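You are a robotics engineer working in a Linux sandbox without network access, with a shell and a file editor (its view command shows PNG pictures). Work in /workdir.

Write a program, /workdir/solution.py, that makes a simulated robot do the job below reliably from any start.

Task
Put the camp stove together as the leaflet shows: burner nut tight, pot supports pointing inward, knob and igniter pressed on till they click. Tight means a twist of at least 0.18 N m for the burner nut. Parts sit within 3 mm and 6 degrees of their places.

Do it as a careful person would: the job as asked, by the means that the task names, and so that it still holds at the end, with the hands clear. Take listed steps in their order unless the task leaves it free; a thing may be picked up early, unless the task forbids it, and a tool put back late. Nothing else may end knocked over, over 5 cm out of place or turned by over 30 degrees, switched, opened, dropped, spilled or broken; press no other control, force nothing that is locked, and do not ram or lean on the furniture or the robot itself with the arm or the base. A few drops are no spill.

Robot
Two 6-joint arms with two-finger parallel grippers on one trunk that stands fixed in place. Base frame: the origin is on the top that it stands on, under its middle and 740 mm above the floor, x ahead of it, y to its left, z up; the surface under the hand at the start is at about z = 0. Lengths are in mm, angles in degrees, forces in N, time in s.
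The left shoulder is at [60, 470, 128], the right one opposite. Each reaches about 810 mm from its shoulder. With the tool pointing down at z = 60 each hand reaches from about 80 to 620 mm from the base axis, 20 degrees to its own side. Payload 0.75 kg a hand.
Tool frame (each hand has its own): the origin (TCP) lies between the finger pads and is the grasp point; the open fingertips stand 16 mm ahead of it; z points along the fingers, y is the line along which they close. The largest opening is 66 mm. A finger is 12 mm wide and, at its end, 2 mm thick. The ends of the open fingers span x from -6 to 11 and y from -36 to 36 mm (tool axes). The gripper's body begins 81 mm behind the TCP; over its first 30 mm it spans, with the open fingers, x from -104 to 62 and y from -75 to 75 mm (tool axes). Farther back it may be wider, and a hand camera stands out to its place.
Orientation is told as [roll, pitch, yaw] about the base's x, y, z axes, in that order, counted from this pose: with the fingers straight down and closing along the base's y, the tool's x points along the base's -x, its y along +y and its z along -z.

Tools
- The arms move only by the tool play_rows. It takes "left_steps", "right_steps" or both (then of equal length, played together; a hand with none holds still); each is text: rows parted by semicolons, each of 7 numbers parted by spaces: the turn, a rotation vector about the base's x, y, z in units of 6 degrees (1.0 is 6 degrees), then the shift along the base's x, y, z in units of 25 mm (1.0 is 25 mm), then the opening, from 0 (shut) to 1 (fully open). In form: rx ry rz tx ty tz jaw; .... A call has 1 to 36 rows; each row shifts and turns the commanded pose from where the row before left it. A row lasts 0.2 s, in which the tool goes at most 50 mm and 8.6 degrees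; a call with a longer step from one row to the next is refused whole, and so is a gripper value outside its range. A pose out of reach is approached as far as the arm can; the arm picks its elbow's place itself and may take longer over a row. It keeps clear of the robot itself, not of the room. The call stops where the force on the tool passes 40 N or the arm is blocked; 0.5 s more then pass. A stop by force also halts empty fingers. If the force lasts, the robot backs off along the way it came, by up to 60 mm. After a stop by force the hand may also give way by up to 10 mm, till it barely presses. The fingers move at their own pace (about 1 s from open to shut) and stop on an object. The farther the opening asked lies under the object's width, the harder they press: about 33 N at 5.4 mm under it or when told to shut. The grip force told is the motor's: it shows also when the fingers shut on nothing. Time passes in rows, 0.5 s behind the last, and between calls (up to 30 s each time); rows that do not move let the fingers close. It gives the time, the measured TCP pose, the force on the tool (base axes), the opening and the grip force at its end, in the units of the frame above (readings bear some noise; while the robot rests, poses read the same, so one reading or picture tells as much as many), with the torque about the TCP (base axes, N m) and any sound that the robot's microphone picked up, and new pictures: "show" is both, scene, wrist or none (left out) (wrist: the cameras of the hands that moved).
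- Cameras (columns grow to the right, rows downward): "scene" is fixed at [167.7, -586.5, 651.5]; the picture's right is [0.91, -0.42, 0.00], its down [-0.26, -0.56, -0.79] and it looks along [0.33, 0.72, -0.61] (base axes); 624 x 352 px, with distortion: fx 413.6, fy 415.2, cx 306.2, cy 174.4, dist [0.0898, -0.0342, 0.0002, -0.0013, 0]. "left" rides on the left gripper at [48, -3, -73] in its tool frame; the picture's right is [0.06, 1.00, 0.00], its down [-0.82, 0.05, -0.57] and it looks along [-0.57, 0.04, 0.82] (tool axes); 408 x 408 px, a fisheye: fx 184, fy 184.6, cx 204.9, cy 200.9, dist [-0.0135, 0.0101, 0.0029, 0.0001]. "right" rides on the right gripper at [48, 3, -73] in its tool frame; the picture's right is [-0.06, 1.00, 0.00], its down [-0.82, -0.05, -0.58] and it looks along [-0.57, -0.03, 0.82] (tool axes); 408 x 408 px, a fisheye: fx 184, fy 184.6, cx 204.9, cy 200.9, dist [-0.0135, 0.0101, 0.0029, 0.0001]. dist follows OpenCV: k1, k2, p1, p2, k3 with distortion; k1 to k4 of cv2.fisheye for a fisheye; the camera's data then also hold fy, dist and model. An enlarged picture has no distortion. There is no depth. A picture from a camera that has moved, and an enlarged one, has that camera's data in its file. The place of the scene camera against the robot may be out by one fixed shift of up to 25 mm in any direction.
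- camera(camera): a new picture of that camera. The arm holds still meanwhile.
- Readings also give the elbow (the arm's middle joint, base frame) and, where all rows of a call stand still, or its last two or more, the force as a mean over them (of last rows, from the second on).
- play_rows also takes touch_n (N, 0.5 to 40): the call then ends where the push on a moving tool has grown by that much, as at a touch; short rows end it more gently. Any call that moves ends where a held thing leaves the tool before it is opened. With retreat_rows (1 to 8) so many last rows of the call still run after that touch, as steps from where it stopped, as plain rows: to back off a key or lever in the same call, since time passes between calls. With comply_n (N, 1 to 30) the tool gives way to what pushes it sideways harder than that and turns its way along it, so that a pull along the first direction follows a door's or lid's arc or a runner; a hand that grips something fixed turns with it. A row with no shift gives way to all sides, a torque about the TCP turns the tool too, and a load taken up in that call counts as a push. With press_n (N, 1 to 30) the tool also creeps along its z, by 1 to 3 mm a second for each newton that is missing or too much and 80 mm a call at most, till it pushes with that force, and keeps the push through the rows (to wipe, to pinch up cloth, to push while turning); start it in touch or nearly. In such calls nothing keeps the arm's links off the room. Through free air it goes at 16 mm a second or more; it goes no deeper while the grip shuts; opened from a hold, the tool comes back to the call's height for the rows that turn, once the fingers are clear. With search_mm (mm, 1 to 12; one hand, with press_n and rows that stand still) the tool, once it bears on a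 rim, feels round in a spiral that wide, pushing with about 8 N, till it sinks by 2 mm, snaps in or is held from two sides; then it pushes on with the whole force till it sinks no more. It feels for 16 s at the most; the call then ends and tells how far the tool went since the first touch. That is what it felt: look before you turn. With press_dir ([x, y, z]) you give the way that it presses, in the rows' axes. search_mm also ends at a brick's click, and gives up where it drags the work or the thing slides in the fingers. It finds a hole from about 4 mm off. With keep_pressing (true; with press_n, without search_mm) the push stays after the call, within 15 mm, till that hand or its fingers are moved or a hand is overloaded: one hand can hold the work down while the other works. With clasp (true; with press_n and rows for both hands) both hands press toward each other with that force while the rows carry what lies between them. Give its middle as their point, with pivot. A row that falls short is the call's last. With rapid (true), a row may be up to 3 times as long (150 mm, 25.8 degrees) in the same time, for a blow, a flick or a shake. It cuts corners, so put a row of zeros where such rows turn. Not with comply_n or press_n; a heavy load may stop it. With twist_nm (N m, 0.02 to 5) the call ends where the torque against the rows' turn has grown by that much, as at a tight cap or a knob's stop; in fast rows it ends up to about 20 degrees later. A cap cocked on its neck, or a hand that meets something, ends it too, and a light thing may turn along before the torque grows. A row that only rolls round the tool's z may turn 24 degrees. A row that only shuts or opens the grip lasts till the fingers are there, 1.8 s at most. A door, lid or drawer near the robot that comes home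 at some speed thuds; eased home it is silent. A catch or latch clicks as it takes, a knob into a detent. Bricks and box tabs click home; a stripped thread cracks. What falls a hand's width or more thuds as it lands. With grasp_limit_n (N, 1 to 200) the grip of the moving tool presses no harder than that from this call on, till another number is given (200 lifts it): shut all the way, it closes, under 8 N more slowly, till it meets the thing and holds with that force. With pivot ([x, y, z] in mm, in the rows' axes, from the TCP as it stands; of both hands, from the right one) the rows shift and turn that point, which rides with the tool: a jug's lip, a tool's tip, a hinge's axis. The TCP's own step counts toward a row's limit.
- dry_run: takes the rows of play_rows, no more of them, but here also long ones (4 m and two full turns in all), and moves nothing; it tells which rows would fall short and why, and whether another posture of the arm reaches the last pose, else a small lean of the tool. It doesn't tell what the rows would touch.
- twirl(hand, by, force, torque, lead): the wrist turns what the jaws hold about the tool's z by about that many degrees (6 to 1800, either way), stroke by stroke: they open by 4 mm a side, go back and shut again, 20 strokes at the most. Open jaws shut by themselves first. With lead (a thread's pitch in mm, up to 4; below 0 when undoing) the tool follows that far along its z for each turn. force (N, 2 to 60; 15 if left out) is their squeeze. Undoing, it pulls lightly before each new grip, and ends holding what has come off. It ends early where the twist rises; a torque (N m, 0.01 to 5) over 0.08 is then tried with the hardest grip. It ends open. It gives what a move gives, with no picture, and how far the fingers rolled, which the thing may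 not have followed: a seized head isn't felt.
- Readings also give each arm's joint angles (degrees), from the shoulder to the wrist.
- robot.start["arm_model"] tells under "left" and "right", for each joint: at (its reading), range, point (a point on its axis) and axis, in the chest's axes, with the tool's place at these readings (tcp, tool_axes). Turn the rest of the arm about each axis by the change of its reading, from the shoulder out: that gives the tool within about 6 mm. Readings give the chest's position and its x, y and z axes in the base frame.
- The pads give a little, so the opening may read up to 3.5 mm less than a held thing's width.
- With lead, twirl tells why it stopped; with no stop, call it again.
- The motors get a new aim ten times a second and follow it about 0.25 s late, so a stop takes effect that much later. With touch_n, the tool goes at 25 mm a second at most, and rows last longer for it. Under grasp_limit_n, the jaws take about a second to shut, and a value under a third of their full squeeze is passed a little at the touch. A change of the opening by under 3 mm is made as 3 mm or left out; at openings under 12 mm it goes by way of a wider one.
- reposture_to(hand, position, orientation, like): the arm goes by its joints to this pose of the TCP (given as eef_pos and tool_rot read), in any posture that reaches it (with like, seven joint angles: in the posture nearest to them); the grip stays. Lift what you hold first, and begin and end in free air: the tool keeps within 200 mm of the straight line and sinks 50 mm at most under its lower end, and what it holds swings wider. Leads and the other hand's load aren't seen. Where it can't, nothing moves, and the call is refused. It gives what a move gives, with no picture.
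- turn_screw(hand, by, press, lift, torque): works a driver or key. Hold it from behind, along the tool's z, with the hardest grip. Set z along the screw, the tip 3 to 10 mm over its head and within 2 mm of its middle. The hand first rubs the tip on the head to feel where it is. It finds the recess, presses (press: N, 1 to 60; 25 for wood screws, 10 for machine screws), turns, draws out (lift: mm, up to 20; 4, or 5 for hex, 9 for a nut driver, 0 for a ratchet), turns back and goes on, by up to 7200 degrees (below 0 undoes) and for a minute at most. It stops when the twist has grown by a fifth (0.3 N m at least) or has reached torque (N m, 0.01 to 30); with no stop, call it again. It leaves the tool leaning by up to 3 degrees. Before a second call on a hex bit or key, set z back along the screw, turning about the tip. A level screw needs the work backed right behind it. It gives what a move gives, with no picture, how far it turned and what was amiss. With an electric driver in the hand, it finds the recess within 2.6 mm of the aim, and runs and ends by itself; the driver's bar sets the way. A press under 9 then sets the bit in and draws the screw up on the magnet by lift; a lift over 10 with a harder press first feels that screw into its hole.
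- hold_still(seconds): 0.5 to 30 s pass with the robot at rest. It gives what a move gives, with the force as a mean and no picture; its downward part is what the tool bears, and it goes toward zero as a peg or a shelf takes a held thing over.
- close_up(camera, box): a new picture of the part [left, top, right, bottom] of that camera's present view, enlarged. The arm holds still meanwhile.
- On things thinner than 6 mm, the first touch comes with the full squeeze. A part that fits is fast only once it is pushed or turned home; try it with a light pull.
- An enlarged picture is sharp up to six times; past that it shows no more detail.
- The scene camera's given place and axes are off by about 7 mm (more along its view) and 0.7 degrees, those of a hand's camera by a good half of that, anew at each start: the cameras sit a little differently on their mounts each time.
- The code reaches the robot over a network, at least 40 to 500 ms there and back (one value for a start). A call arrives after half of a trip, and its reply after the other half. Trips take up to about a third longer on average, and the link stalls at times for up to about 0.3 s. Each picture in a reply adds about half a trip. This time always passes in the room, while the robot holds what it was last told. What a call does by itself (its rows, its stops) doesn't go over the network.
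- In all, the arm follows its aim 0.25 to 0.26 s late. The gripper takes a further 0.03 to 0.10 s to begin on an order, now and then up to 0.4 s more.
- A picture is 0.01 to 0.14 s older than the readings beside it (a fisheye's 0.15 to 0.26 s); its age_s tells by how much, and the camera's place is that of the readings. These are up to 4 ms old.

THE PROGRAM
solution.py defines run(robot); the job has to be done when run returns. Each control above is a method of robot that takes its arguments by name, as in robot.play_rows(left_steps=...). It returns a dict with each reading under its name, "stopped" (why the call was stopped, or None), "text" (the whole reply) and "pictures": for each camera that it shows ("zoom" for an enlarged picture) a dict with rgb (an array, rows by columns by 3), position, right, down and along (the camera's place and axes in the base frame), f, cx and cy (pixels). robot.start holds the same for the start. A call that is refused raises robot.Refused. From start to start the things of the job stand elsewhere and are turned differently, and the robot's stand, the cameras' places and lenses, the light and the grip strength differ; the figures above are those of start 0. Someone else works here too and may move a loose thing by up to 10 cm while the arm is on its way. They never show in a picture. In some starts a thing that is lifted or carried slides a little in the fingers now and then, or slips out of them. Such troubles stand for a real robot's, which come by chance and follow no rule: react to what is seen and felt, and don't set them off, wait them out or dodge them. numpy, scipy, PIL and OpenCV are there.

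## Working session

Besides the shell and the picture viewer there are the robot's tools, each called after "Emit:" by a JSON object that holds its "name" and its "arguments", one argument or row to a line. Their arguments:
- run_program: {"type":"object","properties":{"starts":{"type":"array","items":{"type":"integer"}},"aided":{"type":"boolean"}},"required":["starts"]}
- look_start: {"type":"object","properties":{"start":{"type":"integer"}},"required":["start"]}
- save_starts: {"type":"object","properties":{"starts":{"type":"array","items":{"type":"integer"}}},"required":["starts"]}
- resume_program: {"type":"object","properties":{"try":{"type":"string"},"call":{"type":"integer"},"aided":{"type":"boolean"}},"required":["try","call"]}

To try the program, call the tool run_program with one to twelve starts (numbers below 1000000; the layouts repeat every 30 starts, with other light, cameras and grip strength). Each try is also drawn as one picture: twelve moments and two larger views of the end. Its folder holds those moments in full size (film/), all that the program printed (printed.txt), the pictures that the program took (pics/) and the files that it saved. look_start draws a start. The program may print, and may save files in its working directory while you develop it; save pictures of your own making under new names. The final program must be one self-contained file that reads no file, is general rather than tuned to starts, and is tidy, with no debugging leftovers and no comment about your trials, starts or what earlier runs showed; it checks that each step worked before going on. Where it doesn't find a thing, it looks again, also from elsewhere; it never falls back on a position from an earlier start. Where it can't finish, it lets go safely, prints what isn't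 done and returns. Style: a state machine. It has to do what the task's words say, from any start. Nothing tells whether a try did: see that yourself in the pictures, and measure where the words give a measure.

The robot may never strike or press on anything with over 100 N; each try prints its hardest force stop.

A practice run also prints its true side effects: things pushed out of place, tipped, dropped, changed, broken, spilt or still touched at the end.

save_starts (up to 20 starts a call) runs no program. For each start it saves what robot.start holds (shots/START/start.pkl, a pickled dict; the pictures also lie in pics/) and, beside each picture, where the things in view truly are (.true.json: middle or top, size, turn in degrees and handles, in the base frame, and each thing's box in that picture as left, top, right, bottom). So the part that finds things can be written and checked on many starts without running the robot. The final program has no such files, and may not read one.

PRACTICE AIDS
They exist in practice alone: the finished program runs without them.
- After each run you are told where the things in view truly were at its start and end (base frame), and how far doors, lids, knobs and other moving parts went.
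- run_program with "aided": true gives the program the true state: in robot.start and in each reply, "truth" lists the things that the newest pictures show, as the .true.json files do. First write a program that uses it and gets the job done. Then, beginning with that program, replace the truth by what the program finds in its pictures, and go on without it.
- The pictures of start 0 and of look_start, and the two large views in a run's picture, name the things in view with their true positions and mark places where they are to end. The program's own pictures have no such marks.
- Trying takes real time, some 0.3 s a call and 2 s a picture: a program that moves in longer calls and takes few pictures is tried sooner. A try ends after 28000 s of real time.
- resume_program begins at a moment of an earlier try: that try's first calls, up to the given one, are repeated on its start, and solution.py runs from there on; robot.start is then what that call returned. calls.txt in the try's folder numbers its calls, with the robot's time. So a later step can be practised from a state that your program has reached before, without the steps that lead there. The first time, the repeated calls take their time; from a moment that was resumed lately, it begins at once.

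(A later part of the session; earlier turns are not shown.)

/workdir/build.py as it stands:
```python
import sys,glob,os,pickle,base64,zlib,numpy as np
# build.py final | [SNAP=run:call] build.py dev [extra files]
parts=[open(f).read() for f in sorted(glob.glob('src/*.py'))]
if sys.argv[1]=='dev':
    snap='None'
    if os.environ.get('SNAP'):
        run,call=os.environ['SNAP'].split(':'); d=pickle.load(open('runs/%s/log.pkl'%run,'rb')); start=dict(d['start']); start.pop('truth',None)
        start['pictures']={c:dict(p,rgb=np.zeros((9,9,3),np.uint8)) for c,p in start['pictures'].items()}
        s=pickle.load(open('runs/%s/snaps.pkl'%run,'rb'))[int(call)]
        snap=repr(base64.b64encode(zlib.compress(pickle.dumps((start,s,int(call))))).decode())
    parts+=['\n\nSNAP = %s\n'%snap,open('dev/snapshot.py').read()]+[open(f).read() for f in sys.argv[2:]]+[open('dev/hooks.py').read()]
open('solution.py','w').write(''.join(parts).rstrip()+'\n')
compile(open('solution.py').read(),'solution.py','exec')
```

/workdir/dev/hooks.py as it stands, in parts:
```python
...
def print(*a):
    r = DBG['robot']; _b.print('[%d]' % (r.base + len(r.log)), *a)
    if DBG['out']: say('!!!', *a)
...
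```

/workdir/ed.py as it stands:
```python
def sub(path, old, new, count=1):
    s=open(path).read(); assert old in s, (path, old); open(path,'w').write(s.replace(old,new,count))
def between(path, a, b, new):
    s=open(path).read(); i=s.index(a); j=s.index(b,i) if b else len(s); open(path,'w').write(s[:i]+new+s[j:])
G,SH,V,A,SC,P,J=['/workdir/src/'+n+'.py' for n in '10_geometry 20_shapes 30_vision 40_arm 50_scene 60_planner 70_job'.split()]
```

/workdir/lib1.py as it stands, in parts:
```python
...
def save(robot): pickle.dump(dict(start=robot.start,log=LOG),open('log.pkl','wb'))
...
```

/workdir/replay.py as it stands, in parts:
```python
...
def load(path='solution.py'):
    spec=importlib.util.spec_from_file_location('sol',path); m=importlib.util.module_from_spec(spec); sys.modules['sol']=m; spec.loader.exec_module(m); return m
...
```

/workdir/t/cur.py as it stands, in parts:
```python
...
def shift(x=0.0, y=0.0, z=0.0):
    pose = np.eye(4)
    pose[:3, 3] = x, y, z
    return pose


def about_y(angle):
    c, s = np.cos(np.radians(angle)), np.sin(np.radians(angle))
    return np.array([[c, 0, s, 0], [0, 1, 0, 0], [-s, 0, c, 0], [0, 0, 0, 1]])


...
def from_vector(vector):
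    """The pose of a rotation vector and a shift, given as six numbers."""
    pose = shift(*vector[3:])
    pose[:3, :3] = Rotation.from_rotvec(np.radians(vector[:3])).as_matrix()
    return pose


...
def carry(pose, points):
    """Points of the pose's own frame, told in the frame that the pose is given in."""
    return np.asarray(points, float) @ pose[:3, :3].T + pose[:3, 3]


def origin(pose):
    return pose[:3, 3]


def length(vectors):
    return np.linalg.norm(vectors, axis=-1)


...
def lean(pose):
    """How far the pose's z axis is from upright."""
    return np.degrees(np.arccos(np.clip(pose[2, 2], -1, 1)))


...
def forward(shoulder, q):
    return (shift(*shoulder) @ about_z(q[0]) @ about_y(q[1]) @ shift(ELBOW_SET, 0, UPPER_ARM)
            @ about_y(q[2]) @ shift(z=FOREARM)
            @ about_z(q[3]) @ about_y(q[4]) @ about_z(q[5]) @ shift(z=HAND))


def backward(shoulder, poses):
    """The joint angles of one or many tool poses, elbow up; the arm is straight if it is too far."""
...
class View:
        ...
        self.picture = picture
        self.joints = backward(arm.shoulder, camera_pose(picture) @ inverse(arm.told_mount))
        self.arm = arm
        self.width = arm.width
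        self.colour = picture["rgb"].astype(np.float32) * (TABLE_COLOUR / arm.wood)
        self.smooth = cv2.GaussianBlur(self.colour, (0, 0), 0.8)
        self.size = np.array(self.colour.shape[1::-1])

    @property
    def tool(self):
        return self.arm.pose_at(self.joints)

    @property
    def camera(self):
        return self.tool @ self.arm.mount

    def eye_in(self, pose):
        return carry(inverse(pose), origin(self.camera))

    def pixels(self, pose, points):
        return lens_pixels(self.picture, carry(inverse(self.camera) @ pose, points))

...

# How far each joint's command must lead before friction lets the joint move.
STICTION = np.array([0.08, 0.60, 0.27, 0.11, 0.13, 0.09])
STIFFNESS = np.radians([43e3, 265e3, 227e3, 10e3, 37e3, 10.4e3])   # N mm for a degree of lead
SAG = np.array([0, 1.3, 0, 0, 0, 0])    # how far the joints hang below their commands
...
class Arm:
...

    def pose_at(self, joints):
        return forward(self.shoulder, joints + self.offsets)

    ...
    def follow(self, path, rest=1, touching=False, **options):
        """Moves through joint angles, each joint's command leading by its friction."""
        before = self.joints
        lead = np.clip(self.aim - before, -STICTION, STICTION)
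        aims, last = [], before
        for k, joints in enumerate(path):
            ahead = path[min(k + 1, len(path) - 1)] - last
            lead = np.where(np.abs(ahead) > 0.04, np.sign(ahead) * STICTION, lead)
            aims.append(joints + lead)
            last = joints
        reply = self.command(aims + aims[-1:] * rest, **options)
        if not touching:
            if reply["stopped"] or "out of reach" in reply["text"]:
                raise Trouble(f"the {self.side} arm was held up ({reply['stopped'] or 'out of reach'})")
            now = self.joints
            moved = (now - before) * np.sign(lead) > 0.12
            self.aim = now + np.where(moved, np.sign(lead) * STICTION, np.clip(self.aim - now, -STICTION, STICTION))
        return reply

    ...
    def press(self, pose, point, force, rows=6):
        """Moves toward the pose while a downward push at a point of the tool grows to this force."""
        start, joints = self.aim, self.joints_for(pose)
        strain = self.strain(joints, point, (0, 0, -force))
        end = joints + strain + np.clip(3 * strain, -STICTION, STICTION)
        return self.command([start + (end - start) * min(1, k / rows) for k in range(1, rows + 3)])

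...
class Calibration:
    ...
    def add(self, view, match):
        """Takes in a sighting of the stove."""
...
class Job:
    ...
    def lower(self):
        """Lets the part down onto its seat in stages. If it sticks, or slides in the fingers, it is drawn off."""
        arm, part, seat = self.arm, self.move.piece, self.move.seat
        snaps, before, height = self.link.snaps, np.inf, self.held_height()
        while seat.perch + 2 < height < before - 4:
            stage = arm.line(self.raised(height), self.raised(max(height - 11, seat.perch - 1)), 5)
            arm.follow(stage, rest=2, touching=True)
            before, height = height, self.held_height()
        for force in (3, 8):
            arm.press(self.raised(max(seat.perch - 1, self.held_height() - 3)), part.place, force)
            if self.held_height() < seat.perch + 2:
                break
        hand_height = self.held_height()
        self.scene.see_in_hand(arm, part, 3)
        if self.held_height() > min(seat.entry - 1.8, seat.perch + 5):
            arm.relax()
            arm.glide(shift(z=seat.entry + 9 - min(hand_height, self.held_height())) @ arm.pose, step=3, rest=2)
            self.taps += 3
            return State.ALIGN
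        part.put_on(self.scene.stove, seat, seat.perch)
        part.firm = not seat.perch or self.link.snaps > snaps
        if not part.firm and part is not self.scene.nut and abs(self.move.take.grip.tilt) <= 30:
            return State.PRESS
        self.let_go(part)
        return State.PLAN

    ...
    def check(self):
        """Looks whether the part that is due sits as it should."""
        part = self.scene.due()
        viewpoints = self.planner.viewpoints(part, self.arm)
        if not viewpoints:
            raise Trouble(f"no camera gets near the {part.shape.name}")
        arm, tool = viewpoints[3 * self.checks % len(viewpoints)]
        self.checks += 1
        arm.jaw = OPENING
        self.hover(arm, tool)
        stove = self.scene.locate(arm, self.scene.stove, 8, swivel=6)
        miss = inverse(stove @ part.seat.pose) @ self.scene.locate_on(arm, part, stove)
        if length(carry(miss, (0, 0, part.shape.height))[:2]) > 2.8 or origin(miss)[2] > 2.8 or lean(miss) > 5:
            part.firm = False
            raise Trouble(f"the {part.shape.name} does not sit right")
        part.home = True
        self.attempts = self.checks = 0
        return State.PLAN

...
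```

```bash
cd /workdir; cat > t/fr2.py <<'EOF'
import pickle,sys,glob,numpy as np
src=''.join(open(f).read() for f in sorted(glob.glob('src/*.py'))); exec(src)
def pose(r,s):
    p=shift(*r[s+'_eef_pos']); p[:3,:3]=Rotation.from_euler('xyz',r[s+'_tool_rot'],degrees=True).as_matrix(); return p@about_y(180)
ALL=[]; g=0
for run in sorted(glob.glob('runs/023_*'))+sorted(glob.glob('runs/021_*')):
    d=pickle.load(open(run+'/log.pkl','rb')); st=d['start']
    for s in ('left','right'):
        sh=np.add(st['arm_model'][s]['point'][1],st['chest position'])
        q=backward(sh,pose(st,s)); cmd=forward(sh,q-SAG); g+=1
        for name,k,r in d['log']:
            if name!='play_rows' or s+'_steps' not in k or isinstance(r,tuple): continue
            qs=[backward(sh,cmd)]
            for row in k[s+'_steps'].split(';'):
                v=np.array(row.split(),float); t=origin(cmd)+25*v[3:6]; cmd=from_vector(np.r_[6*v[:3],0,0,0])@cmd; cmd[:3,3]=t; qs.append(backward(sh,cmd))
            q1=backward(sh,pose(r,s))
            if r['stopped'] or 'out of reach' in r['text']: break
            qs=np.array(qs)
            # direction: last sizeable change of command, monotone
            dq=qs[-1]-qs[max(len(qs)-8,0)]; mv=q1-q
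            w=origin(pose(r,s))-200*pose(r,s)[:3,2]
            ALL.append(np.r_[g,dq,mv,qs[-1]-q1,length((origin(cmd)-sh)[:2]),length((w-sh)[:2]),q1,r[s+'_force'][2],len(qs),origin(cmd)[2],r[s+'_width']])
            q=q1
A=np.array(ALL); np.save('t/fr.npy',A); print(A.shape)
EOF
python3 - < t/fr2.py; cat > t/fr3.py <<'EOF'
import numpy as np
A=np.load('t/fr.npy'); G=A[:,0].astype(int); dq=A[:,1:7]; mv=A[:,7:13]; lag=A[:,13:19]; rt=A[:,19]; rw=A[:,20]; q=np.radians(A[:,21:27]); Fz=A[:,27]; n=A[:,28]
for j in (1,2,4):
  for label,m0 in (('all',n>0),('slow',np.abs(mv[:,j])<3),('fast',np.abs(mv[:,j])>=3)):
    m=m0&(np.abs(mv[:,j])>0.15)&(np.sign(mv[:,j])==np.sign(dq[:,j]))&(np.abs(dq[:,j])>np.minimum(np.abs(mv[:,j])*.8,2))&(Fz<4.5)
    s=np.sign(dq[m,j]); 
    for nm,x in (('const',0*rt),('rt',(rt-450)/100),('rw',(rw-450)/100),('load',(0.5*306*np.sin(q[:,1]+.197)+rw*1.0+0.3*(rt-rw)-500)/150)):
        x=x[m]; X=[s,s*x]; gs=np.unique(G[m]); 
        for g in gs: X+= [(G[m]==g)*1.0,(G[m]==g)*(rw[m]-450)/100]
        X=np.array(X).T; y=lag[m,j]; w=np.ones(len(y))
        for it in range(6):
            c=np.linalg.lstsq(X*w[:,None],y*w,rcond=None)[0]; e=y-X@c; w=1/np.sqrt(1+(e/0.15)**2)
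        print(j,label,nm,m.sum(),c[:2].round(3),'mad',np.median(np.abs(e)).round(3),'sag',np.median(c[2::2]).round(2),np.median(c[3::2]).round(2), np.std(c[3::2]).round(2))
EOF
python3 - < t/fr3.py
```

```text
(2214, 31)
1 all const 955 [ 0.752 -0.   ] mad 0.177 sag -1.51 -0.4 0.08
1 all rt 955 [0.723 0.146] mad 0.149 sag -1.56 -0.32 0.09
1 all rw 955 [0.765 0.172] mad 0.147 sag -1.57 -0.31 0.09
1 all load 955 [0.722 0.174] mad 0.147 sag -1.58 -0.31 0.09
1 slow const 401 [ 0.822 -0.   ] mad 0.126 sag -1.61 -0.19 0.15
1 slow rt 401 [0.748 0.126] mad 0.108 sag -1.6 -0.27 0.13
1 slow rw 401 [0.782 0.151] mad 0.112 sag -1.6 -0.29 0.14
1 slow load 401 [0.732 0.161] mad 0.109 sag -1.6 -0.29 0.14
1 fast const 554 [ 0.716 -0.   ] mad 0.172 sag -1.54 -0.42 0.07
1 fast rt 554 [0.724 0.155] mad 0.151 sag -1.58 -0.33 0.08
1 fast rw 554 [0.764 0.178] mad 0.154 sag -1.59 -0.33 0.08
1 fast load 554 [0.721 0.183] mad 0.153 sag -1.59 -0.32 0.08
2 all const 1208 [ 0.388 -0.   ] mad 0.256 sag -0.15 0.11 0.19
2 all rt 1208 [0.388 0.001] mad 0.256 sag -0.15 0.11 0.19
2 all rw 1208 [0.388 0.002] mad 0.254 sag -0.15 0.11 0.19
2 all load 1208 [0.387 0.004] mad 0.253 sag -0.15 0.1 0.19
2 slow const 489 [0.349 0.   ] mad 0.226 sag -0.01 0.14 2.84
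2 slow rt 489 [ 0.362 -0.051] mad 0.221 sag -0.02 0.16 2.83
2 slow rw 489 [ 0.352 -0.034] mad 0.222 sag -0.02 0.16 2.8
2 slow load 489 [ 0.364 -0.041] mad 0.224 sag -0.02 0.16 2.81
2 fast const 719 [ 0.418 -0.   ] mad 0.246 sag -0.12 0.13 0.18
2 fast rt 719 [0.42  0.006] mad 0.25 sag -0.12 0.13 0.18
2 fast rw 719 [0.419 0.001] mad 0.246 sag -0.12 0.13 0.18
2 fast load 719 [0.419 0.004] mad 0.247 sag -0.12 0.13 0.18
4 all const 1184 [0.227 0.   ] mad 0.199 sag -0.04 -0.15 0.14
4 all rt 1184 [0.228 0.008] mad 0.199 sag -0.04 -0.15 0.14
4 all rw 1184 [0.228 0.004] mad 0.197 sag -0.04 -0.15 0.14
4 all load 1184 [0.228 0.005] mad 0.197 sag -0.04 -0.15 0.14
4 slow const 467 [ 0.211 -0.   ] mad 0.172 sag 0.06 0.0 252.64
4 slow rt 467 [0.173 0.051] mad 0.176 sag -0.0 -0.07 56.31
4 slow rw 467 [0.177 0.056] mad 0.167 sag -0.01 -0.08 53.92
4 slow load 467 [0.16  0.061] mad 0.169 sag -0.01 -0.07 56.11
4 fast const 717 [ 0.237 -0.   ] mad 0.182 sag -0.09 -0.17 0.15
4 fast rt 717 [0.244 0.011] mad 0.179 sag -0.09 -0.17 0.15
4 fast rw 717 [0.245 0.01 ] mad 0.181 sag -0.09 -0.17 0.15
4 fast load 717 [0.243 0.01 ] mad 0.181 sag -0.09 -0.17 0.15
```

```bash
cd /workdir; grep -H "!!!" runs/0{13,14,15,16,17,18,19,20,21,23}_*/say.txt | grep -v "put together" | cut -c1-150 | sed 's/say.txt//' | head -70; cut -c1-170 runs/023_start43/say.txt | awk -F'[][ ]' '$2>=195 && $2<=216'
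```

```text
runs/013_start0/:[23 56s] !!! calibrate: the stove is not where it was
runs/013_start0/:[45 110s] !!! calibrate: the stove is not where it was
runs/013_start0/:[67 165s] !!! calibrate: the stove is not where it was
runs/013_start0/:[89 220s] !!! calibrate: the stove is not where it was
runs/013_start0/:[111 273s] !!! calibrate: the stove is not where it was
runs/013_start0/:[133 328s] !!! calibrate: the stove is not where it was
runs/013_start0/:[155 382s] !!! calibrate: the stove is not where it was
runs/013_start0/:[177 436s] !!! calibrate: the stove is not where it was
runs/013_start0/:[180 444s] !!! Not done: air collar, wind guard, burner head, flame disc, burner nut, pot support, pot support, pot support, p
runs/013_start2/:[370 751s] !!! insert: the pot support did not go in
runs/013_start2/:[421 853s] !!! insert: the pot support did not go in
runs/013_start2/:[445 905s] !!! insert: the pot support did not go in
runs/013_start2/:[464 938s] !!! insert: the pot support did not go in
runs/013_start2/:[522 1054s] !!! insert: the pot support did not go in
runs/013_start2/:[528 1063s] !!! insert: the stove base is not where it was
runs/013_start2/:[671 1357s] !!! Not done: pot support, pot support, igniter, gas knob.
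runs/013_start6/:[83 126s] !!! grip: the air collar is not where it was
runs/013_start6/:[391 635s] !!! insert: the pot support did not go in
runs/013_start6/:[519 833s] !!! plan: no hand can bring the igniter home
runs/013_start6/:[521 855s] !!! plan: no hand can bring the igniter home
runs/013_start6/:[523 874s] !!! plan: no hand can bring the igniter home
runs/013_start6/:[525 894s] !!! plan: no hand can bring the igniter home
runs/013_start6/:[527 912s] !!! plan: no hand can bring the igniter home
runs/013_start6/:[529 932s] !!! plan: no hand can bring the igniter home
runs/013_start6/:[531 953s] !!! plan: no hand can bring the igniter home
runs/013_start6/:[533 974s] !!! plan: no hand can bring the igniter home
runs/013_start6/:[535 993s] !!! plan: no hand can bring the igniter home
runs/013_start6/:[537 1011s] !!! plan: no hand can bring the igniter home
runs/013_start6/:[539 1030s] !!! plan: no hand can bring the igniter home
runs/013_start6/:[541 1050s] !!! plan: no hand can bring the igniter home
runs/013_start6/:[543 1069s] !!! plan: no hand can bring the igniter home
runs/013_start6/:[545 1093s] !!! plan: no hand can bring the igniter home
runs/013_start6/:[547 1117s] !!! plan: no hand can bring the igniter home
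runs/013_start6/:[549 1140s] !!! plan: no hand can bring the igniter home
runs/013_start6/:[552 1169s] !!! Not done: igniter, gas knob.
runs/015_start2/:[489 969s] !!! approach: the pot support is not made out in the fingers
runs/015_start2/:[497 981s] !!! approach: the pot support is not made out in the fingers
runs/015_start2/:[502 989s] !!! lift: the pot support is not made out in the fingers
runs/015_start2/:[507 996s] !!! lift: the pot support is not made out in the fingers
runs/015_start2/:[512 1003s] !!! lift: the pot support is not made out in the fingers
runs/015_start2/:[517 1010s] !!! lift: the pot support is not made out in the fingers
runs/015_start2/:[522 1017s] !!! lift: the pot support is not made out in the fingers
runs/015_start2/:[527 1024s] !!! lift: the pot support is not made out in the fingers
runs/015_start2/:[532 1031s] !!! lift: the pot support is not made out in the fingers
runs/015_start2/:[537 1038s] !!! lift: the pot support is not made out in the fingers
runs/015_start2/:[542 1044s] !!! lift: the pot support is not made out in the fingers
runs/015_start2/:[545 1050s] !!! plan: no hand can bring the pot support home
runs/015_start2/:[548 1054s] !!! plan: no hand can bring the pot support home
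runs/015_start2/:[551 1058s] !!! plan: no hand can bring the pot support home
runs/015_start2/:[554 1062s] !!! plan: no hand can bring the pot support home
runs/015_start2/:[557 1066s] !!! plan: no hand can bring the pot support home
runs/015_start2/:[568 1097s] !!! Not done: pot support, igniter, gas knob.
runs/016_start2/:[572 1181s] !!! check: the igniter is not where it was
runs/016_start2/:[731 1491s] !!! Not done: igniter, gas knob.
runs/017_start0/:[117 244s] !!! drag: the stove base is not seen where it was
runs/017_start0/:[480 1015s] !!! tap: the pot support does not go in
runs/017_start0/:[809 1643s] !!! tap: the gas knob does not go in
runs/017_start0/:[883 1771s] !!! tap: the gas knob does not go in
runs/017_start0/:[909 1820s] !!! check: no camera gets near the burner nut
runs/017_start0/:[912 1826s] !!! check: no camera gets near the burner nut
runs/017_start0/:[915 1831s] !!! check: no camera gets near the burner nut
runs/017_start0/:[918 1835s] !!! check: no camera gets near the burner nut
runs/017_start0/:[921 1840s] !!! check: no camera gets near the burner nut
runs/017_start0/:[924 1844s] !!! check: no camera gets near the burner nut
runs/017_start0/:[927 1848s] !!! check: no camera gets near the burner nut
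runs/017_start0/:[930 1853s] !!! check: no camera gets near the burner nut
runs/017_start0/:[933 1858s] !!! check: no camera gets near the burner nut
runs/017_start0/:[936 1862s] !!! check: no camera gets near the burner nut
runs/017_start0/:[939 1866s] !!! check: no camera gets near the burner nut
runs/017_start0/:[942 1871s] !!! check: no camera gets near the burner nut
[195 362s]     see air collar 0.72 60 at [443.  -27.2  22.2] off [-0.  -0.  -0.  -0.3 -0.  -1.1]
[195 362s] PLAN DRAG stove base table right t20 [443. -28.  78.] q[ 54.  13.  74. -61.] c0.1 -> right t20 [190. -85.  78.] q[114.  12.  45. -45.] c0.1
[195 362s] GRIP
[197 369s]     see stove base 0.95 251 at [442.1 -27.3   1.8] off [ 0.2 -0.  -0.1  0.6 -0.2  1.8]
[199 372s]     see stove base 0.96 217 at [442.2 -27.6   1.4] off [ 0.2 -0.  -0.1 -0.   0.4  1.4]
[201 378s]    settle [ 0.2 -0.4 -0.5]
[202 379s]    jaw 0 F [4.4 2.3 5.9] tw 0.005 w 8.8
[202 379s] DRAG
[203 379s]       truth camp stove base [223.0, -62.0, 43.0] 136.0 0
[203 379s]       truth brass air collar [207.0, -79.0, 31.0] 178.0 0
[204 387s]       truth camp stove base [198.0, -69.0, 43.0] 134.0 0
[204 387s]       truth brass air collar [181.0, -86.0, 31.0] 175.0 0
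[204 390s]    touch [267.7   5.2  50. ] F [  5.5   8.5 -12.3] tw -0.071 w 8.7
[208 396s]     see stove base 0.24 61 at [183.9 -86.3  -6.3] off [-0.1 -0.1 27.  -2.2 -3.1 -6.3]
[208 396s] !!! drag: the stove base is not seen where it was
[208 396s] RECOVER
[211 401s] SURVEY
[213 404s]     seek GREEN 0.48 [180.9 -89. ] 140
[215 410s]     seek GREEN 0.86 [181.7 -83.4] 140
[216 410s]     see stove base 0.97 256 at [178.7 -82.2  -1.2] off [ 0.2  0.1 -5.9  3.   1.  -1.2]
[216 410s]   missing [] leaflet [620.  14.   0.]
[216 410s] PLAN LIFT wind guard seat left t10 [283. 113.  20.] q[109.   1.  43.   3.] c0.0 -> left t10 [179. -84.  60.] q[61.  2. 67. -1.] c0.0
[216 410s] GRIP
```

```bash
cd /workdir; cat > t/e3.py <<'EOF'
from ed import *
sub(A,'''# How far each joint's command must lead before friction lets the joint move.
STICTION = np.array([0.08, 0.60, 0.27, 0.11, 0.13, 0.09])''','''# How far each joint's command must lead before friction lets the joint move, with the hand 450 mm out.
STICTION = np.array([0.08, 0.67, 0.30, 0.11, 0.15, 0.09])''')
sub(A,'''    def pose_at(self, joints):''','''    @property
    def stiction(self):
        """The joints' friction as a lead; the shoulder's grows with the load that it bears."""
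        return STICTION * (1, length((origin(self.pose) - self.shoulder)[:2]) / 450, 1, 1, 1, 1)

    def pose_at(self, joints):''')
sub(A,'''        before = self.joints
        lead = np.clip(self.aim - before, -STICTION, STICTION)''','''        before, stiction = self.joints, self.stiction
        lead = np.clip(self.aim - before, -stiction, stiction)''')
sub(A,'np.sign(ahead) * STICTION, lead)','np.sign(ahead) * stiction, lead)')
sub(A,'''            now = self.joints
''','''            now, stiction = self.joints, self.stiction
''')
sub(A,'np.sign(lead) * STICTION, np.clip(self.aim - now, -STICTION, STICTION))','np.sign(lead) * stiction, np.clip(self.aim - now, -stiction, stiction))')
sub(A,'np.clip(3 * strain, -STICTION, STICTION)','np.clip(3 * strain, -self.stiction, self.stiction)')
sub(J,'while seat.perch + 2 < height < before - 4:','while seat.perch + 2 < height < before - 3:')
sub(J,'''        if length(carry(miss, (0, 0, part.shape.height))[:2]) > 2.8 or origin(miss)[2] > 2.8 or lean(miss) > 5:
''','''        # Its top is seen best; the play in its seat lets a tall part lean a little.
        aside = length(carry(miss, (0, 0, part.shape.height))[:2]) - 0.04 * part.shape.height
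        if aside > 2.3 or origin(miss)[2] > 2.8 or lean(miss) > 5:
''')
EOF
python3 - < t/e3.py; python3 build.py dev
```

```text
(no output)
```

Emit:
{"name": "run_program", "arguments": {
  "starts": [30,32,34,36,44,37,65,72,73,61],
  "aided": true
}}

```text
start 30: the program ran to its end; ended at 1175 s after 620 calls; force stops 0; side effects: none; picture: runs/024_start30/film.png
truly, at the start (base frame, mm): camp stove base middle [452.0, 102.0, 43.0], turned -121.0 degrees; brass air collar middle [229.0, 30.0, 9.0], turned 9.0 degrees; wind guard middle [295.0, 286.0, 7.0], turned -124.0 degrees; copper burner head middle [503.0, -64.0, 12.0], turned -4.0 degrees; flame disc middle [203.0, 301.0, 5.0], turned -80.0 degrees; pot support middle [359.0, -166.0, 43.0], turned 93.0 degrees; pot support middle [363.0, -234.0, 43.0], turned -87.0 degrees; pot support middle [424.0, -162.0, 43.0], turned 93.0 degrees; pot support middle [428.0, -230.0, 43.0], turned -87.0 degrees; burner nut middle [534.0, 325.0, 6.0], turned 3.0 degrees; red gas knob middle [480.0, 349.0, 10.0], turned 175.0 degrees; push igniter middle [302.0, -147.0, 10.0], turned 57.0 degrees; slotted wooden block middle [426.0, -196.0, 10.0], turned -87.0 degrees; leaflet middle [715.0, 51.0, 133.0], turned -90.0 degrees
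truly, at the end (base frame, mm): camp stove base middle [247.0, 5.0, 43.0], turned 177.0 degrees; brass air collar middle [246.0, -18.0, 31.0], turned -29.0 degrees; wind guard middle [246.0, -17.0, 46.0], turned -153.0 degrees; copper burner head middle [246.0, -18.0, 54.0], turned 29.0 degrees; flame disc middle [246.0, -17.0, 70.0], turned -112.0 degrees; pot support middle [210.0, -51.0, 61.0], turned -138.0 degrees; pot support middle [279.0, -54.0, 61.0], turned -48.0 degrees; pot support middle [282.0, 16.0, 61.0], turned 42.0 degrees; pot support middle [213.0, 19.0, 61.0], turned 132.0 degrees; burner nut middle [246.0, -18.0, 81.0], turned -69.0 degrees; red gas knob middle [223.0, 87.0, 31.0], turned 113.0 degrees; push igniter middle [281.0, 85.0, 24.0], turned -3.0 degrees; slotted wooden block middle [425.0, -196.0, 10.0], turned -86.0 degrees
[366] align: the stove base is not seen where it was
[515] grip: the left arm was held up (out of reach)
[524] grip: the left arm was held up (out of reach)
[620] The stove is put together.
cpu 165 s, 620 calls

start 32: the program ran to its end; ended at 1282 s after 563 calls; force stops 0; side effects: none; picture: runs/024_start32/film.png
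truly, at the start (base frame, mm): camp stove base middle [187.0, 17.0, 43.0], turned 15.0 degrees; brass air collar middle [365.0, 101.0, 9.0], turned -91.0 degrees; wind guard middle [369.0, -20.0, 7.0], turned 4.0 degrees; copper burner head middle [286.0, 281.0, 12.0], turned -141.0 degrees; flame disc middle [108.0, 177.0, 5.0], turned -1.0 degrees; pot support middle [227.0, -205.0, 43.0], turned 92.0 degrees; pot support middle [230.0, -273.0, 43.0], turned -88.0 degrees; pot support middle [292.0, -203.0, 43.0], turned 92.0 degrees; pot support middle [295.0, -271.0, 43.0], turned -88.0 degrees; burner nut middle [381.0, 161.0, 6.0], turned 7.0 degrees; red gas knob middle [432.0, 102.0, 10.0], turned -153.0 degrees; push igniter middle [525.0, -208.0, 10.0], turned -114.0 degrees; slotted wooden block middle [294.0, -237.0, 10.0], turned -88.0 degrees; leaflet middle [596.0, 72.0, 133.0], turned -85.0 degrees
truly, at the end (base frame, mm): camp stove base middle [184.0, 15.0, 43.0], turned 17.0 degrees; brass air collar middle [178.0, 37.0, 31.0], turned -108.0 degrees; wind guard middle [178.0, 37.0, 46.0], turned 23.0 degrees; copper burner head middle [177.0, 37.0, 54.0], turned 178.0 degrees; flame disc middle [178.0, 37.0, 70.0], turned -1.0 degrees; pot support middle [201.0, 80.0, 61.0], turned 62.0 degrees; pot support middle [155.0, -7.0, 61.0], turned -118.0 degrees; pot support middle [134.0, 60.0, 61.0], turned 152.0 degrees; pot support middle [221.0, 14.0, 61.0], turned -28.0 degrees; burner nut middle [178.0, 37.0, 81.0], turned -34.0 degrees; red gas knob middle [235.0, -55.0, 31.0], turned -169.0 degrees; push igniter middle [179.0, -72.0, 24.0], turned -141.0 degrees; slotted wooden block middle [293.0, -237.0, 10.0], turned -89.0 degrees
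[563] The stove is put together.
cpu 106 s, 563 calls

start 34: the program ran to its end; ended at 1176 s after 624 calls; force stops 0; side effects: none; picture: runs/024_start34/film.png
truly, at the start (base frame, mm): camp stove base middle [209.0, 118.0, 43.0], turned 28.0 degrees; brass air collar middle [329.0, 310.0, 9.0], turned 175.0 degrees; wind guard middle [450.0, 282.0, 7.0], turned -58.0 degrees; copper burner head middle [383.0, 76.0, 12.0], turned -50.0 degrees; flame disc middle [303.0, 385.0, 5.0], turned 165.0 degrees; pot support middle [359.0, -141.0, 43.0], turned 76.0 degrees; pot support middle [343.0, -207.0, 43.0], turned -104.0 degrees; pot support middle [423.0, -156.0, 43.0], turned 76.0 degrees; pot support middle [407.0, -222.0, 43.0], turned -104.0 degrees; burner nut middle [616.0, 339.0, 6.0], turned 18.0 degrees; red gas knob middle [445.0, 358.0, 10.0], turned -44.0 degrees; push igniter middle [324.0, -56.0, 10.0], turned -8.0 degrees; slotted wooden block middle [415.0, -189.0, 10.0], turned -104.0 degrees
truly, at the end (base frame, mm): camp stove base middle [186.0, 37.0, 43.0], turned 47.0 degrees; brass air collar middle [169.0, 52.0, 31.0], turned 159.0 degrees; wind guard middle [170.0, 52.0, 46.0], turned -112.0 degrees; copper burner head middle [170.0, 53.0, 54.0], turned -82.0 degrees; flame disc middle [169.0, 52.0, 70.0], turned 108.0 degrees; pot support middle [168.0, 101.0, 61.0], turned 92.0 degrees; pot support middle [171.0, 3.0, 61.0], turned -88.0 degrees; pot support middle [218.0, 54.0, 61.0], turned 2.0 degrees; pot support middle [120.0, 51.0, 61.0], turned -178.0 degrees; burner nut middle [169.0, 52.0, 81.0], turned 49.0 degrees; red gas knob middle [264.0, 1.0, 31.0], turned -48.0 degrees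; push igniter middle [224.0, -41.0, 24.0], turned -84.0 degrees; slotted wooden block middle [413.0, -190.0, 10.0], turned -103.0 degrees
[235] lift: the left arm was held up (stopped in row 7 (left hand): the held thing left the tool; the commanded pose is now the measured one)
[624] The stove is put together.
cpu 120 s, 624 calls

start 36: the program ran to its end; ended at 1461 s after 676 calls; force stops 0; side effects: none; picture: runs/024_start36/film.png
truly, at the start (base frame, mm): camp stove base middle [320.0, -22.0, 43.0], turned -89.0 degrees; brass air collar middle [83.0, 107.0, 9.0], turned 147.0 degrees; wind guard middle [325.0, 135.0, 7.0], turned 6.0 degrees; copper burner head middle [182.0, 195.0, 12.0], turned 1.0 degrees; flame disc middle [134.0, 10.0, 5.0], turned -2.0 degrees; pot support middle [266.0, -215.0, 43.0], turned 96.0 degrees; pot support middle [273.0, -282.0, 43.0], turned -84.0 degrees; pot support middle [330.0, -207.0, 43.0], turned 96.0 degrees; pot support middle [338.0, -275.0, 43.0], turned -84.0 degrees; burner nut middle [340.0, 273.0, 6.0], turned 68.0 degrees; red gas knob middle [410.0, 239.0, 10.0], turned -68.0 degrees; push igniter middle [359.0, -132.0, 10.0], turned -167.0 degrees; leaflet middle [583.0, 125.0, 133.0], turned -85.0 degrees; slotted wooden block middle [334.0, -241.0, 10.0], turned -84.0 degrees
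truly, at the end (base frame, mm): camp stove base middle [250.0, -29.0, 43.0], turned -90.0 degrees; brass air collar middle [273.0, -29.0, 31.0], turned 117.0 degrees; wind guard middle [273.0, -29.0, 46.0], turned -4.0 degrees; copper burner head middle [273.0, -29.0, 54.0], turned 2.0 degrees; flame disc middle [273.0, -29.0, 70.0], turned -22.0 degrees; pot support middle [308.0, 6.0, 61.0], turned 44.0 degrees; pot support middle [238.0, -63.0, 61.0], turned -135.0 degrees; pot support middle [239.0, 6.0, 61.0], turned 135.0 degrees; pot support middle [308.0, -64.0, 61.0], turned -45.0 degrees; burner nut middle [273.0, -29.0, 81.0], turned 32.0 degrees; red gas knob middle [169.0, -56.0, 31.0], turned -84.0 degrees; push igniter middle [169.0, 2.0, 24.0], turned 122.0 degrees; slotted wooden block middle [332.0, -242.0, 10.0], turned -84.0 degrees; spare gas cartridge middle [650.0, -520.0, 51.0], turned -69.0 degrees
[676] The stove is put together.
cpu 151 s, 676 calls

start 44: the program ran to its end; ended at 1225 s after 609 calls; force stops 0; side effects: none; picture: runs/024_start44/film.png
truly, at the start (base frame, mm): camp stove base middle [210.0, 95.0, 43.0], turned -73.0 degrees; brass air collar middle [533.0, 144.0, 9.0], turned -86.0 degrees; wind guard middle [493.0, 405.0, 7.0], turned -117.0 degrees; copper burner head middle [387.0, 252.0, 12.0], turned -47.0 degrees; flame disc middle [459.0, 154.0, 5.0], turned 80.0 degrees; pot support middle [329.0, -152.0, 43.0], turned 63.0 degrees; pot support middle [299.0, -213.0, 43.0], turned -117.0 degrees; pot support middle [387.0, -181.0, 43.0], turned 63.0 degrees; pot support middle [357.0, -242.0, 43.0], turned -117.0 degrees; burner nut middle [597.0, -1.0, 6.0], turned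 116.0 degrees; red gas knob middle [547.0, 265.0, 10.0], turned -115.0 degrees; push igniter middle [370.0, -44.0, 10.0], turned 111.0 degrees; slotted wooden block middle [372.0, -212.0, 10.0], turned -117.0 degrees; leaflet middle [733.0, 24.0, 133.0], turned -89.0 degrees
truly, at the end (base frame, mm): camp stove base middle [174.0, 48.0, 43.0], turned -76.0 degrees; brass air collar middle [196.0, 54.0, 31.0], turned -124.0 degrees; wind guard middle [196.0, 54.0, 46.0], turned -174.0 degrees; copper burner head middle [196.0, 54.0, 54.0], turned -85.0 degrees; flame disc middle [196.0, 54.0, 70.0], turned 52.0 degrees; pot support middle [221.0, 96.0, 61.0], turned 59.0 degrees; pot support middle [170.0, 12.0, 61.0], turned -121.0 degrees; pot support middle [154.0, 79.0, 61.0], turned 149.0 degrees; pot support middle [238.0, 29.0, 61.0], turned -31.0 degrees; burner nut middle [196.0, 54.0, 81.0], turned 133.0 degrees; push igniter middle [88.0, 58.0, 24.0], turned 114.0 degrees; slotted wooden block middle [371.0, -212.0, 10.0], turned -116.0 degrees
[482] grip: the igniter is not seen where it was
[609] The stove is put together.
cpu 148 s, 609 calls

start 37: the program ran to its end; ended at 1250 s after 647 calls; force stops 0; side effects: none; picture: runs/024_start37/film.png
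truly, at the start (base frame, mm): camp stove base middle [306.0, -94.0, 43.0], turned -94.0 degrees; brass air collar middle [309.0, 49.0, 9.0], turned 26.0 degrees; wind guard middle [333.0, 138.0, 7.0], turned 26.0 degrees; copper burner head middle [135.0, -133.0, 12.0], turned 136.0 degrees; flame disc middle [230.0, 88.0, 5.0], turned 89.0 degrees; pot support middle [242.0, -294.0, 43.0], turned 69.0 degrees; pot support middle [218.0, -358.0, 43.0], turned -111.0 degrees; pot support middle [303.0, -317.0, 43.0], turned 69.0 degrees; pot support middle [279.0, -381.0, 43.0], turned -111.0 degrees; burner nut middle [469.0, -146.0, 6.0], turned -164.0 degrees; red gas knob middle [383.0, 57.0, 10.0], turned 9.0 degrees; push igniter middle [478.0, -58.0, 10.0], turned -37.0 degrees; slotted wooden block middle [291.0, -349.0, 10.0], turned -111.0 degrees
truly, at the end (base frame, mm): camp stove base middle [305.0, -95.0, 43.0], turned -94.0 degrees; brass air collar middle [328.0, -97.0, 31.0], turned 7.0 degrees; wind guard middle [329.0, -96.0, 46.0], turned 15.0 degrees; copper burner head middle [328.0, -97.0, 54.0], turned 118.0 degrees; flame disc middle [328.0, -96.0, 70.0], turned 54.0 degrees; pot support middle [366.0, -64.0, 61.0], turned 41.0 degrees; pot support middle [291.0, -128.0, 61.0], turned -139.0 degrees; pot support middle [296.0, -59.0, 61.0], turned 131.0 degrees; pot support middle [360.0, -134.0, 61.0], turned -49.0 degrees; burner nut middle [328.0, -96.0, 81.0], turned 161.0 degrees; red gas knob middle [223.0, -117.0, 31.0], turned -14.0 degrees; push igniter middle [227.0, -59.0, 24.0], turned 157.0 degrees; slotted wooden block middle [290.0, -351.0, 10.0], turned -110.0 degrees
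[647] The stove is put together.
cpu 124 s, 647 calls

start 65: the program ran to its end; ended at 212 s after 123 calls; force stops 0; side effects: none; picture: runs/024_start65/film.png
truly, at the start (base frame, mm): camp stove base middle [407.0, -100.0, 43.0], turned -90.0 degrees; brass air collar middle [364.0, -234.0, 9.0], turned 141.0 degrees; wind guard middle [418.0, 197.0, 7.0], turned -142.0 degrees; copper burner head middle [389.0, 105.0, 12.0], turned 18.0 degrees; flame disc middle [251.0, 12.0, 5.0], turned 44.0 degrees; pot support middle [400.0, -319.0, 43.0], turned 93.0 degrees; pot support middle [404.0, -387.0, 43.0], turned -87.0 degrees; pot support middle [465.0, -316.0, 43.0], turned 93.0 degrees; pot support middle [469.0, -384.0, 43.0], turned -87.0 degrees; burner nut middle [441.0, 28.0, 6.0], turned -142.0 degrees; red gas knob middle [552.0, -2.0, 10.0], turned 76.0 degrees; push igniter middle [434.0, -230.0, 10.0], turned 102.0 degrees; slotted wooden block middle [467.0, -350.0, 10.0], turned -87.0 degrees; leaflet middle [699.0, -135.0, 133.0], turned -88.0 degrees
truly, at the end (base frame, mm): camp stove base middle [407.0, -100.0, 43.0], turned -90.0 degrees; brass air collar middle [364.0, -234.0, 9.0], turned 141.0 degrees; wind guard middle [418.0, 197.0, 7.0], turned -142.0 degrees; copper burner head middle [389.0, 105.0, 12.0], turned 18.0 degrees; flame disc middle [251.0, 12.0, 5.0], turned 44.0 degrees; pot support middle [400.0, -319.0, 43.0], turned 93.0 degrees; pot support middle [404.0, -387.0, 43.0], turned -87.0 degrees; pot support middle [465.0, -316.0, 43.0], turned 93.0 degrees; pot support middle [469.0, -384.0, 43.0], turned -87.0 degrees; burner nut middle [441.0, 28.0, 6.0], turned -142.0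 degrees; red gas knob middle [552.0, -2.0, 10.0], turned 76.0 degrees; push igniter middle [434.0, -230.0, 10.0], turned 102.0 degrees; slotted wooden block middle [467.0, -350.0, 10.0], turned -87.0 degrees
[123] Traceback (most recent call last):
  File "solution.py", line 2175, in run
    try: _run(rec)
         ~~~~^^^^^
  File "solution.py", line 2045, in run
    Job(robot).run()
    ~~~~~~~~~~~~~~^^
  File "solution.py", line 1654, in run
    state = getattr(self, state.name.lower())()
  File "solution.py", line 2144, in g
    r = f(self)
  File "solution.py", line 1757, in plan
    self.move = self.planner.next_move(part)
                ~~~~~~~~~~~~~~~~~~~~~~^^^^^^
  File "solution.py", line 1535, in next_move
    move = None if held else self.drag()
                             ~~~~~~~~~^^
  File "solution.py", line 1485, in drag
    early, late = self._burdens(places)
                  ~~~~~~~~~~~~~^^^^^^^^
  File "solution.py", line 1463, in _burdens
    total += self._burden(part, seat, places)
             ~~~~~~~~~~~~^^^^^^^^^^^^^^^^^^^^
  File "solution.py", line 1431, in _burden
    ways += [take.cost + puts[take.arm, take.grip] for take in self.stances(part, part.pose, steepest=45)]
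                                                                                  ^^^^^^^^^
  File "solution.py", line 996, in pose
    return self.place if self.carrier is None else self.carrier.pose @ self.place
                                                   ~~~~~~~~~~~~~~~~~~^~~~~~~~~~~~
ValueError: matmul: Input operand 0 does not have enough dimensions (has 0, gufunc core with signature (n?,k),(k,m?)->(n?,m?) requires 1)

cpu 55 s, 123 calls

start 72: the program ran to its end; ended at 1203 s after 654 calls; force stops 1, the hardest at 40 N; side effects: none; picture: runs/024_start72/film.png
truly, at the start (base frame, mm): camp stove base middle [432.0, -54.0, 43.0], turned 179.0 degrees; brass air collar middle [569.0, -20.0, 9.0], turned -2.0 degrees; wind guard middle [323.0, 218.0, 7.0], turned 83.0 degrees; copper burner head middle [566.0, 58.0, 12.0], turned -170.0 degrees; flame disc middle [484.0, 141.0, 5.0], turned -154.0 degrees; pot support middle [328.0, -250.0, 43.0], turned 99.0 degrees; pot support middle [339.0, -317.0, 43.0], turned -81.0 degrees; pot support middle [392.0, -240.0, 43.0], turned 99.0 degrees; pot support middle [403.0, -307.0, 43.0], turned -81.0 degrees; burner nut middle [484.0, 294.0, 6.0], turned 122.0 degrees; red gas knob middle [313.0, -38.0, 10.0], turned 101.0 degrees; push igniter middle [564.0, -191.0, 10.0], turned 67.0 degrees; slotted wooden block middle [397.0, -273.0, 10.0], turned -81.0 degrees; leaflet middle [724.0, 65.0, 133.0], turned -93.0 degrees
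truly, at the end (base frame, mm): camp stove base middle [425.0, -47.0, 43.0], turned 177.0 degrees; wind guard middle [424.0, -70.0, 46.0], turned -172.0 degrees; copper burner head middle [424.0, -70.0, 54.0], turned 178.0 degrees; flame disc middle [424.0, -69.0, 70.0], turned -177.0 degrees; pot support middle [460.0, -37.0, 61.0], turned 42.0 degrees; pot support middle [388.0, -103.0, 61.0], turned -139.0 degrees; pot support middle [391.0, -33.0, 61.0], turned 132.0 degrees; pot support middle [457.0, -106.0, 61.0], turned -48.0 degrees; burner nut middle [424.0, -70.0, 81.0], turned 146.0 degrees; red gas knob middle [401.0, 36.0, 31.0], turned 70.0 degrees; push igniter middle [459.0, 33.0, 24.0], turned 69.0 degrees; slotted wooden block middle [397.0, -274.0, 10.0], turned -81.0 degrees
[235] lift: the left arm was held up (stopped in row 1 (left hand): the held thing left the tool; the commanded pose is now the measured one)
[250] lift: the left arm was held up (stopped in row 8 (left hand): the held thing left the tool; the commanded pose is now the measured one)
[654] The stove is put together.
cpu 127 s, 654 calls

start 73: the program ran to its end; ended at 1123 s after 593 calls; force stops 0; side effects: none; picture: runs/024_start73/film.png
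truly, at the start (base frame, mm): camp stove base middle [451.0, 7.0, 43.0], turned -162.0 degrees; brass air collar middle [296.0, -91.0, 9.0], turned -132.0 degrees; wind guard middle [284.0, 110.0, 7.0], turned -17.0 degrees; copper burner head middle [186.0, 136.0, 12.0], turned -172.0 degrees; flame disc middle [484.0, 225.0, 5.0], turned 49.0 degrees; pot support middle [286.0, -265.0, 43.0], turned 94.0 degrees; pot support middle [291.0, -333.0, 43.0], turned -86.0 degrees; pot support middle [351.0, -261.0, 43.0], turned 94.0 degrees; pot support middle [356.0, -328.0, 43.0], turned -86.0 degrees; burner nut middle [567.0, 175.0, 6.0], turned 92.0 degrees; red gas knob middle [268.0, 266.0, 10.0], turned -131.0 degrees; push igniter middle [500.0, -210.0, 10.0], turned -65.0 degrees; slotted wooden block middle [353.0, -294.0, 10.0], turned -86.0 degrees; leaflet middle [711.0, 9.0, 133.0], turned -91.0 degrees
truly, at the end (base frame, mm): camp stove base middle [297.0, -35.0, 43.0], turned 150.0 degrees; brass air collar middle [285.0, -55.0, 31.0], turned -169.0 degrees; wind guard middle [285.0, -55.0, 46.0], turned -30.0 degrees; copper burner head middle [285.0, -55.0, 54.0], turned -179.0 degrees; flame disc middle [286.0, -55.0, 70.0], turned 3.0 degrees; pot support middle [273.0, -7.0, 61.0], turned 105.0 degrees; pot support middle [298.0, -102.0, 61.0], turned -75.0 degrees; pot support middle [333.0, -42.0, 61.0], turned 15.0 degrees; pot support middle [238.0, -67.0, 61.0], turned -165.0 degrees; burner nut middle [286.0, -55.0, 81.0], turned 25.0 degrees; red gas knob middle [314.0, 49.0, 31.0], turned 160.0 degrees; push igniter middle [364.0, 20.0, 24.0], turned 43.0 degrees; slotted wooden block middle [347.0, -296.0, 10.0], turned -86.0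 degrees
[74] grip: the air collar is not seen where it was
[593] The stove is put together.
cpu 111 s, 593 calls

start 61: the program ran to its end; ended at 1071 s after 643 calls; force stops 0; side effects: none; picture: runs/024_start61/film.png
truly, at the start (base frame, mm): camp stove base middle [371.0, -90.0, 43.0], turned 98.0 degrees; brass air collar middle [421.0, 230.0, 9.0], turned -23.0 degrees; wind guard middle [367.0, 101.0, 7.0], turned -114.0 degrees; copper burner head middle [578.0, -150.0, 12.0], turned -117.0 degrees; flame disc middle [468.0, 142.0, 5.0], turned 157.0 degrees; pot support middle [368.0, -285.0, 43.0], turned 86.0 degrees; pot support middle [364.0, -353.0, 43.0], turned -94.0 degrees; pot support middle [433.0, -289.0, 43.0], turned 86.0 degrees; pot support middle [429.0, -357.0, 43.0], turned -94.0 degrees; burner nut middle [487.0, 81.0, 6.0], turned -171.0 degrees; red gas knob middle [568.0, 158.0, 10.0], turned -53.0 degrees; push igniter middle [274.0, -286.0, 10.0], turned -55.0 degrees; slotted wooden block middle [431.0, -323.0, 10.0], turned -94.0 degrees; leaflet middle [717.0, -138.0, 133.0], turned -91.0 degrees
truly, at the end (base frame, mm): camp stove base middle [190.0, -53.0, 43.0], turned 90.0 degrees; brass air collar middle [166.0, -54.0, 31.0], turned -65.0 degrees; wind guard middle [167.0, -54.0, 46.0], turned -144.0 degrees; copper burner head middle [167.0, -54.0, 54.0], turned -78.0 degrees; flame disc middle [167.0, -54.0, 70.0], turned 125.0 degrees; pot support middle [201.0, -19.0, 61.0], turned 44.0 degrees; pot support middle [131.0, -88.0, 61.0], turned -135.0 degrees; pot support middle [131.0, -19.0, 61.0], turned 135.0 degrees; pot support middle [201.0, -88.0, 61.0], turned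 -45.0 degrees; burner nut middle [167.0, -53.0, 81.0], turned 149.0 degrees; red gas knob middle [271.0, -26.0, 31.0], turned -174.0 degrees; push igniter middle [270.0, -84.0, 24.0], turned -34.0 degrees; slotted wooden block middle [427.0, -324.0, 10.0], turned -93.0 degrees
[201] grip: the flame disc is not seen where it was
[643] The stove is put together.
cpu 111 s, 643 calls
```

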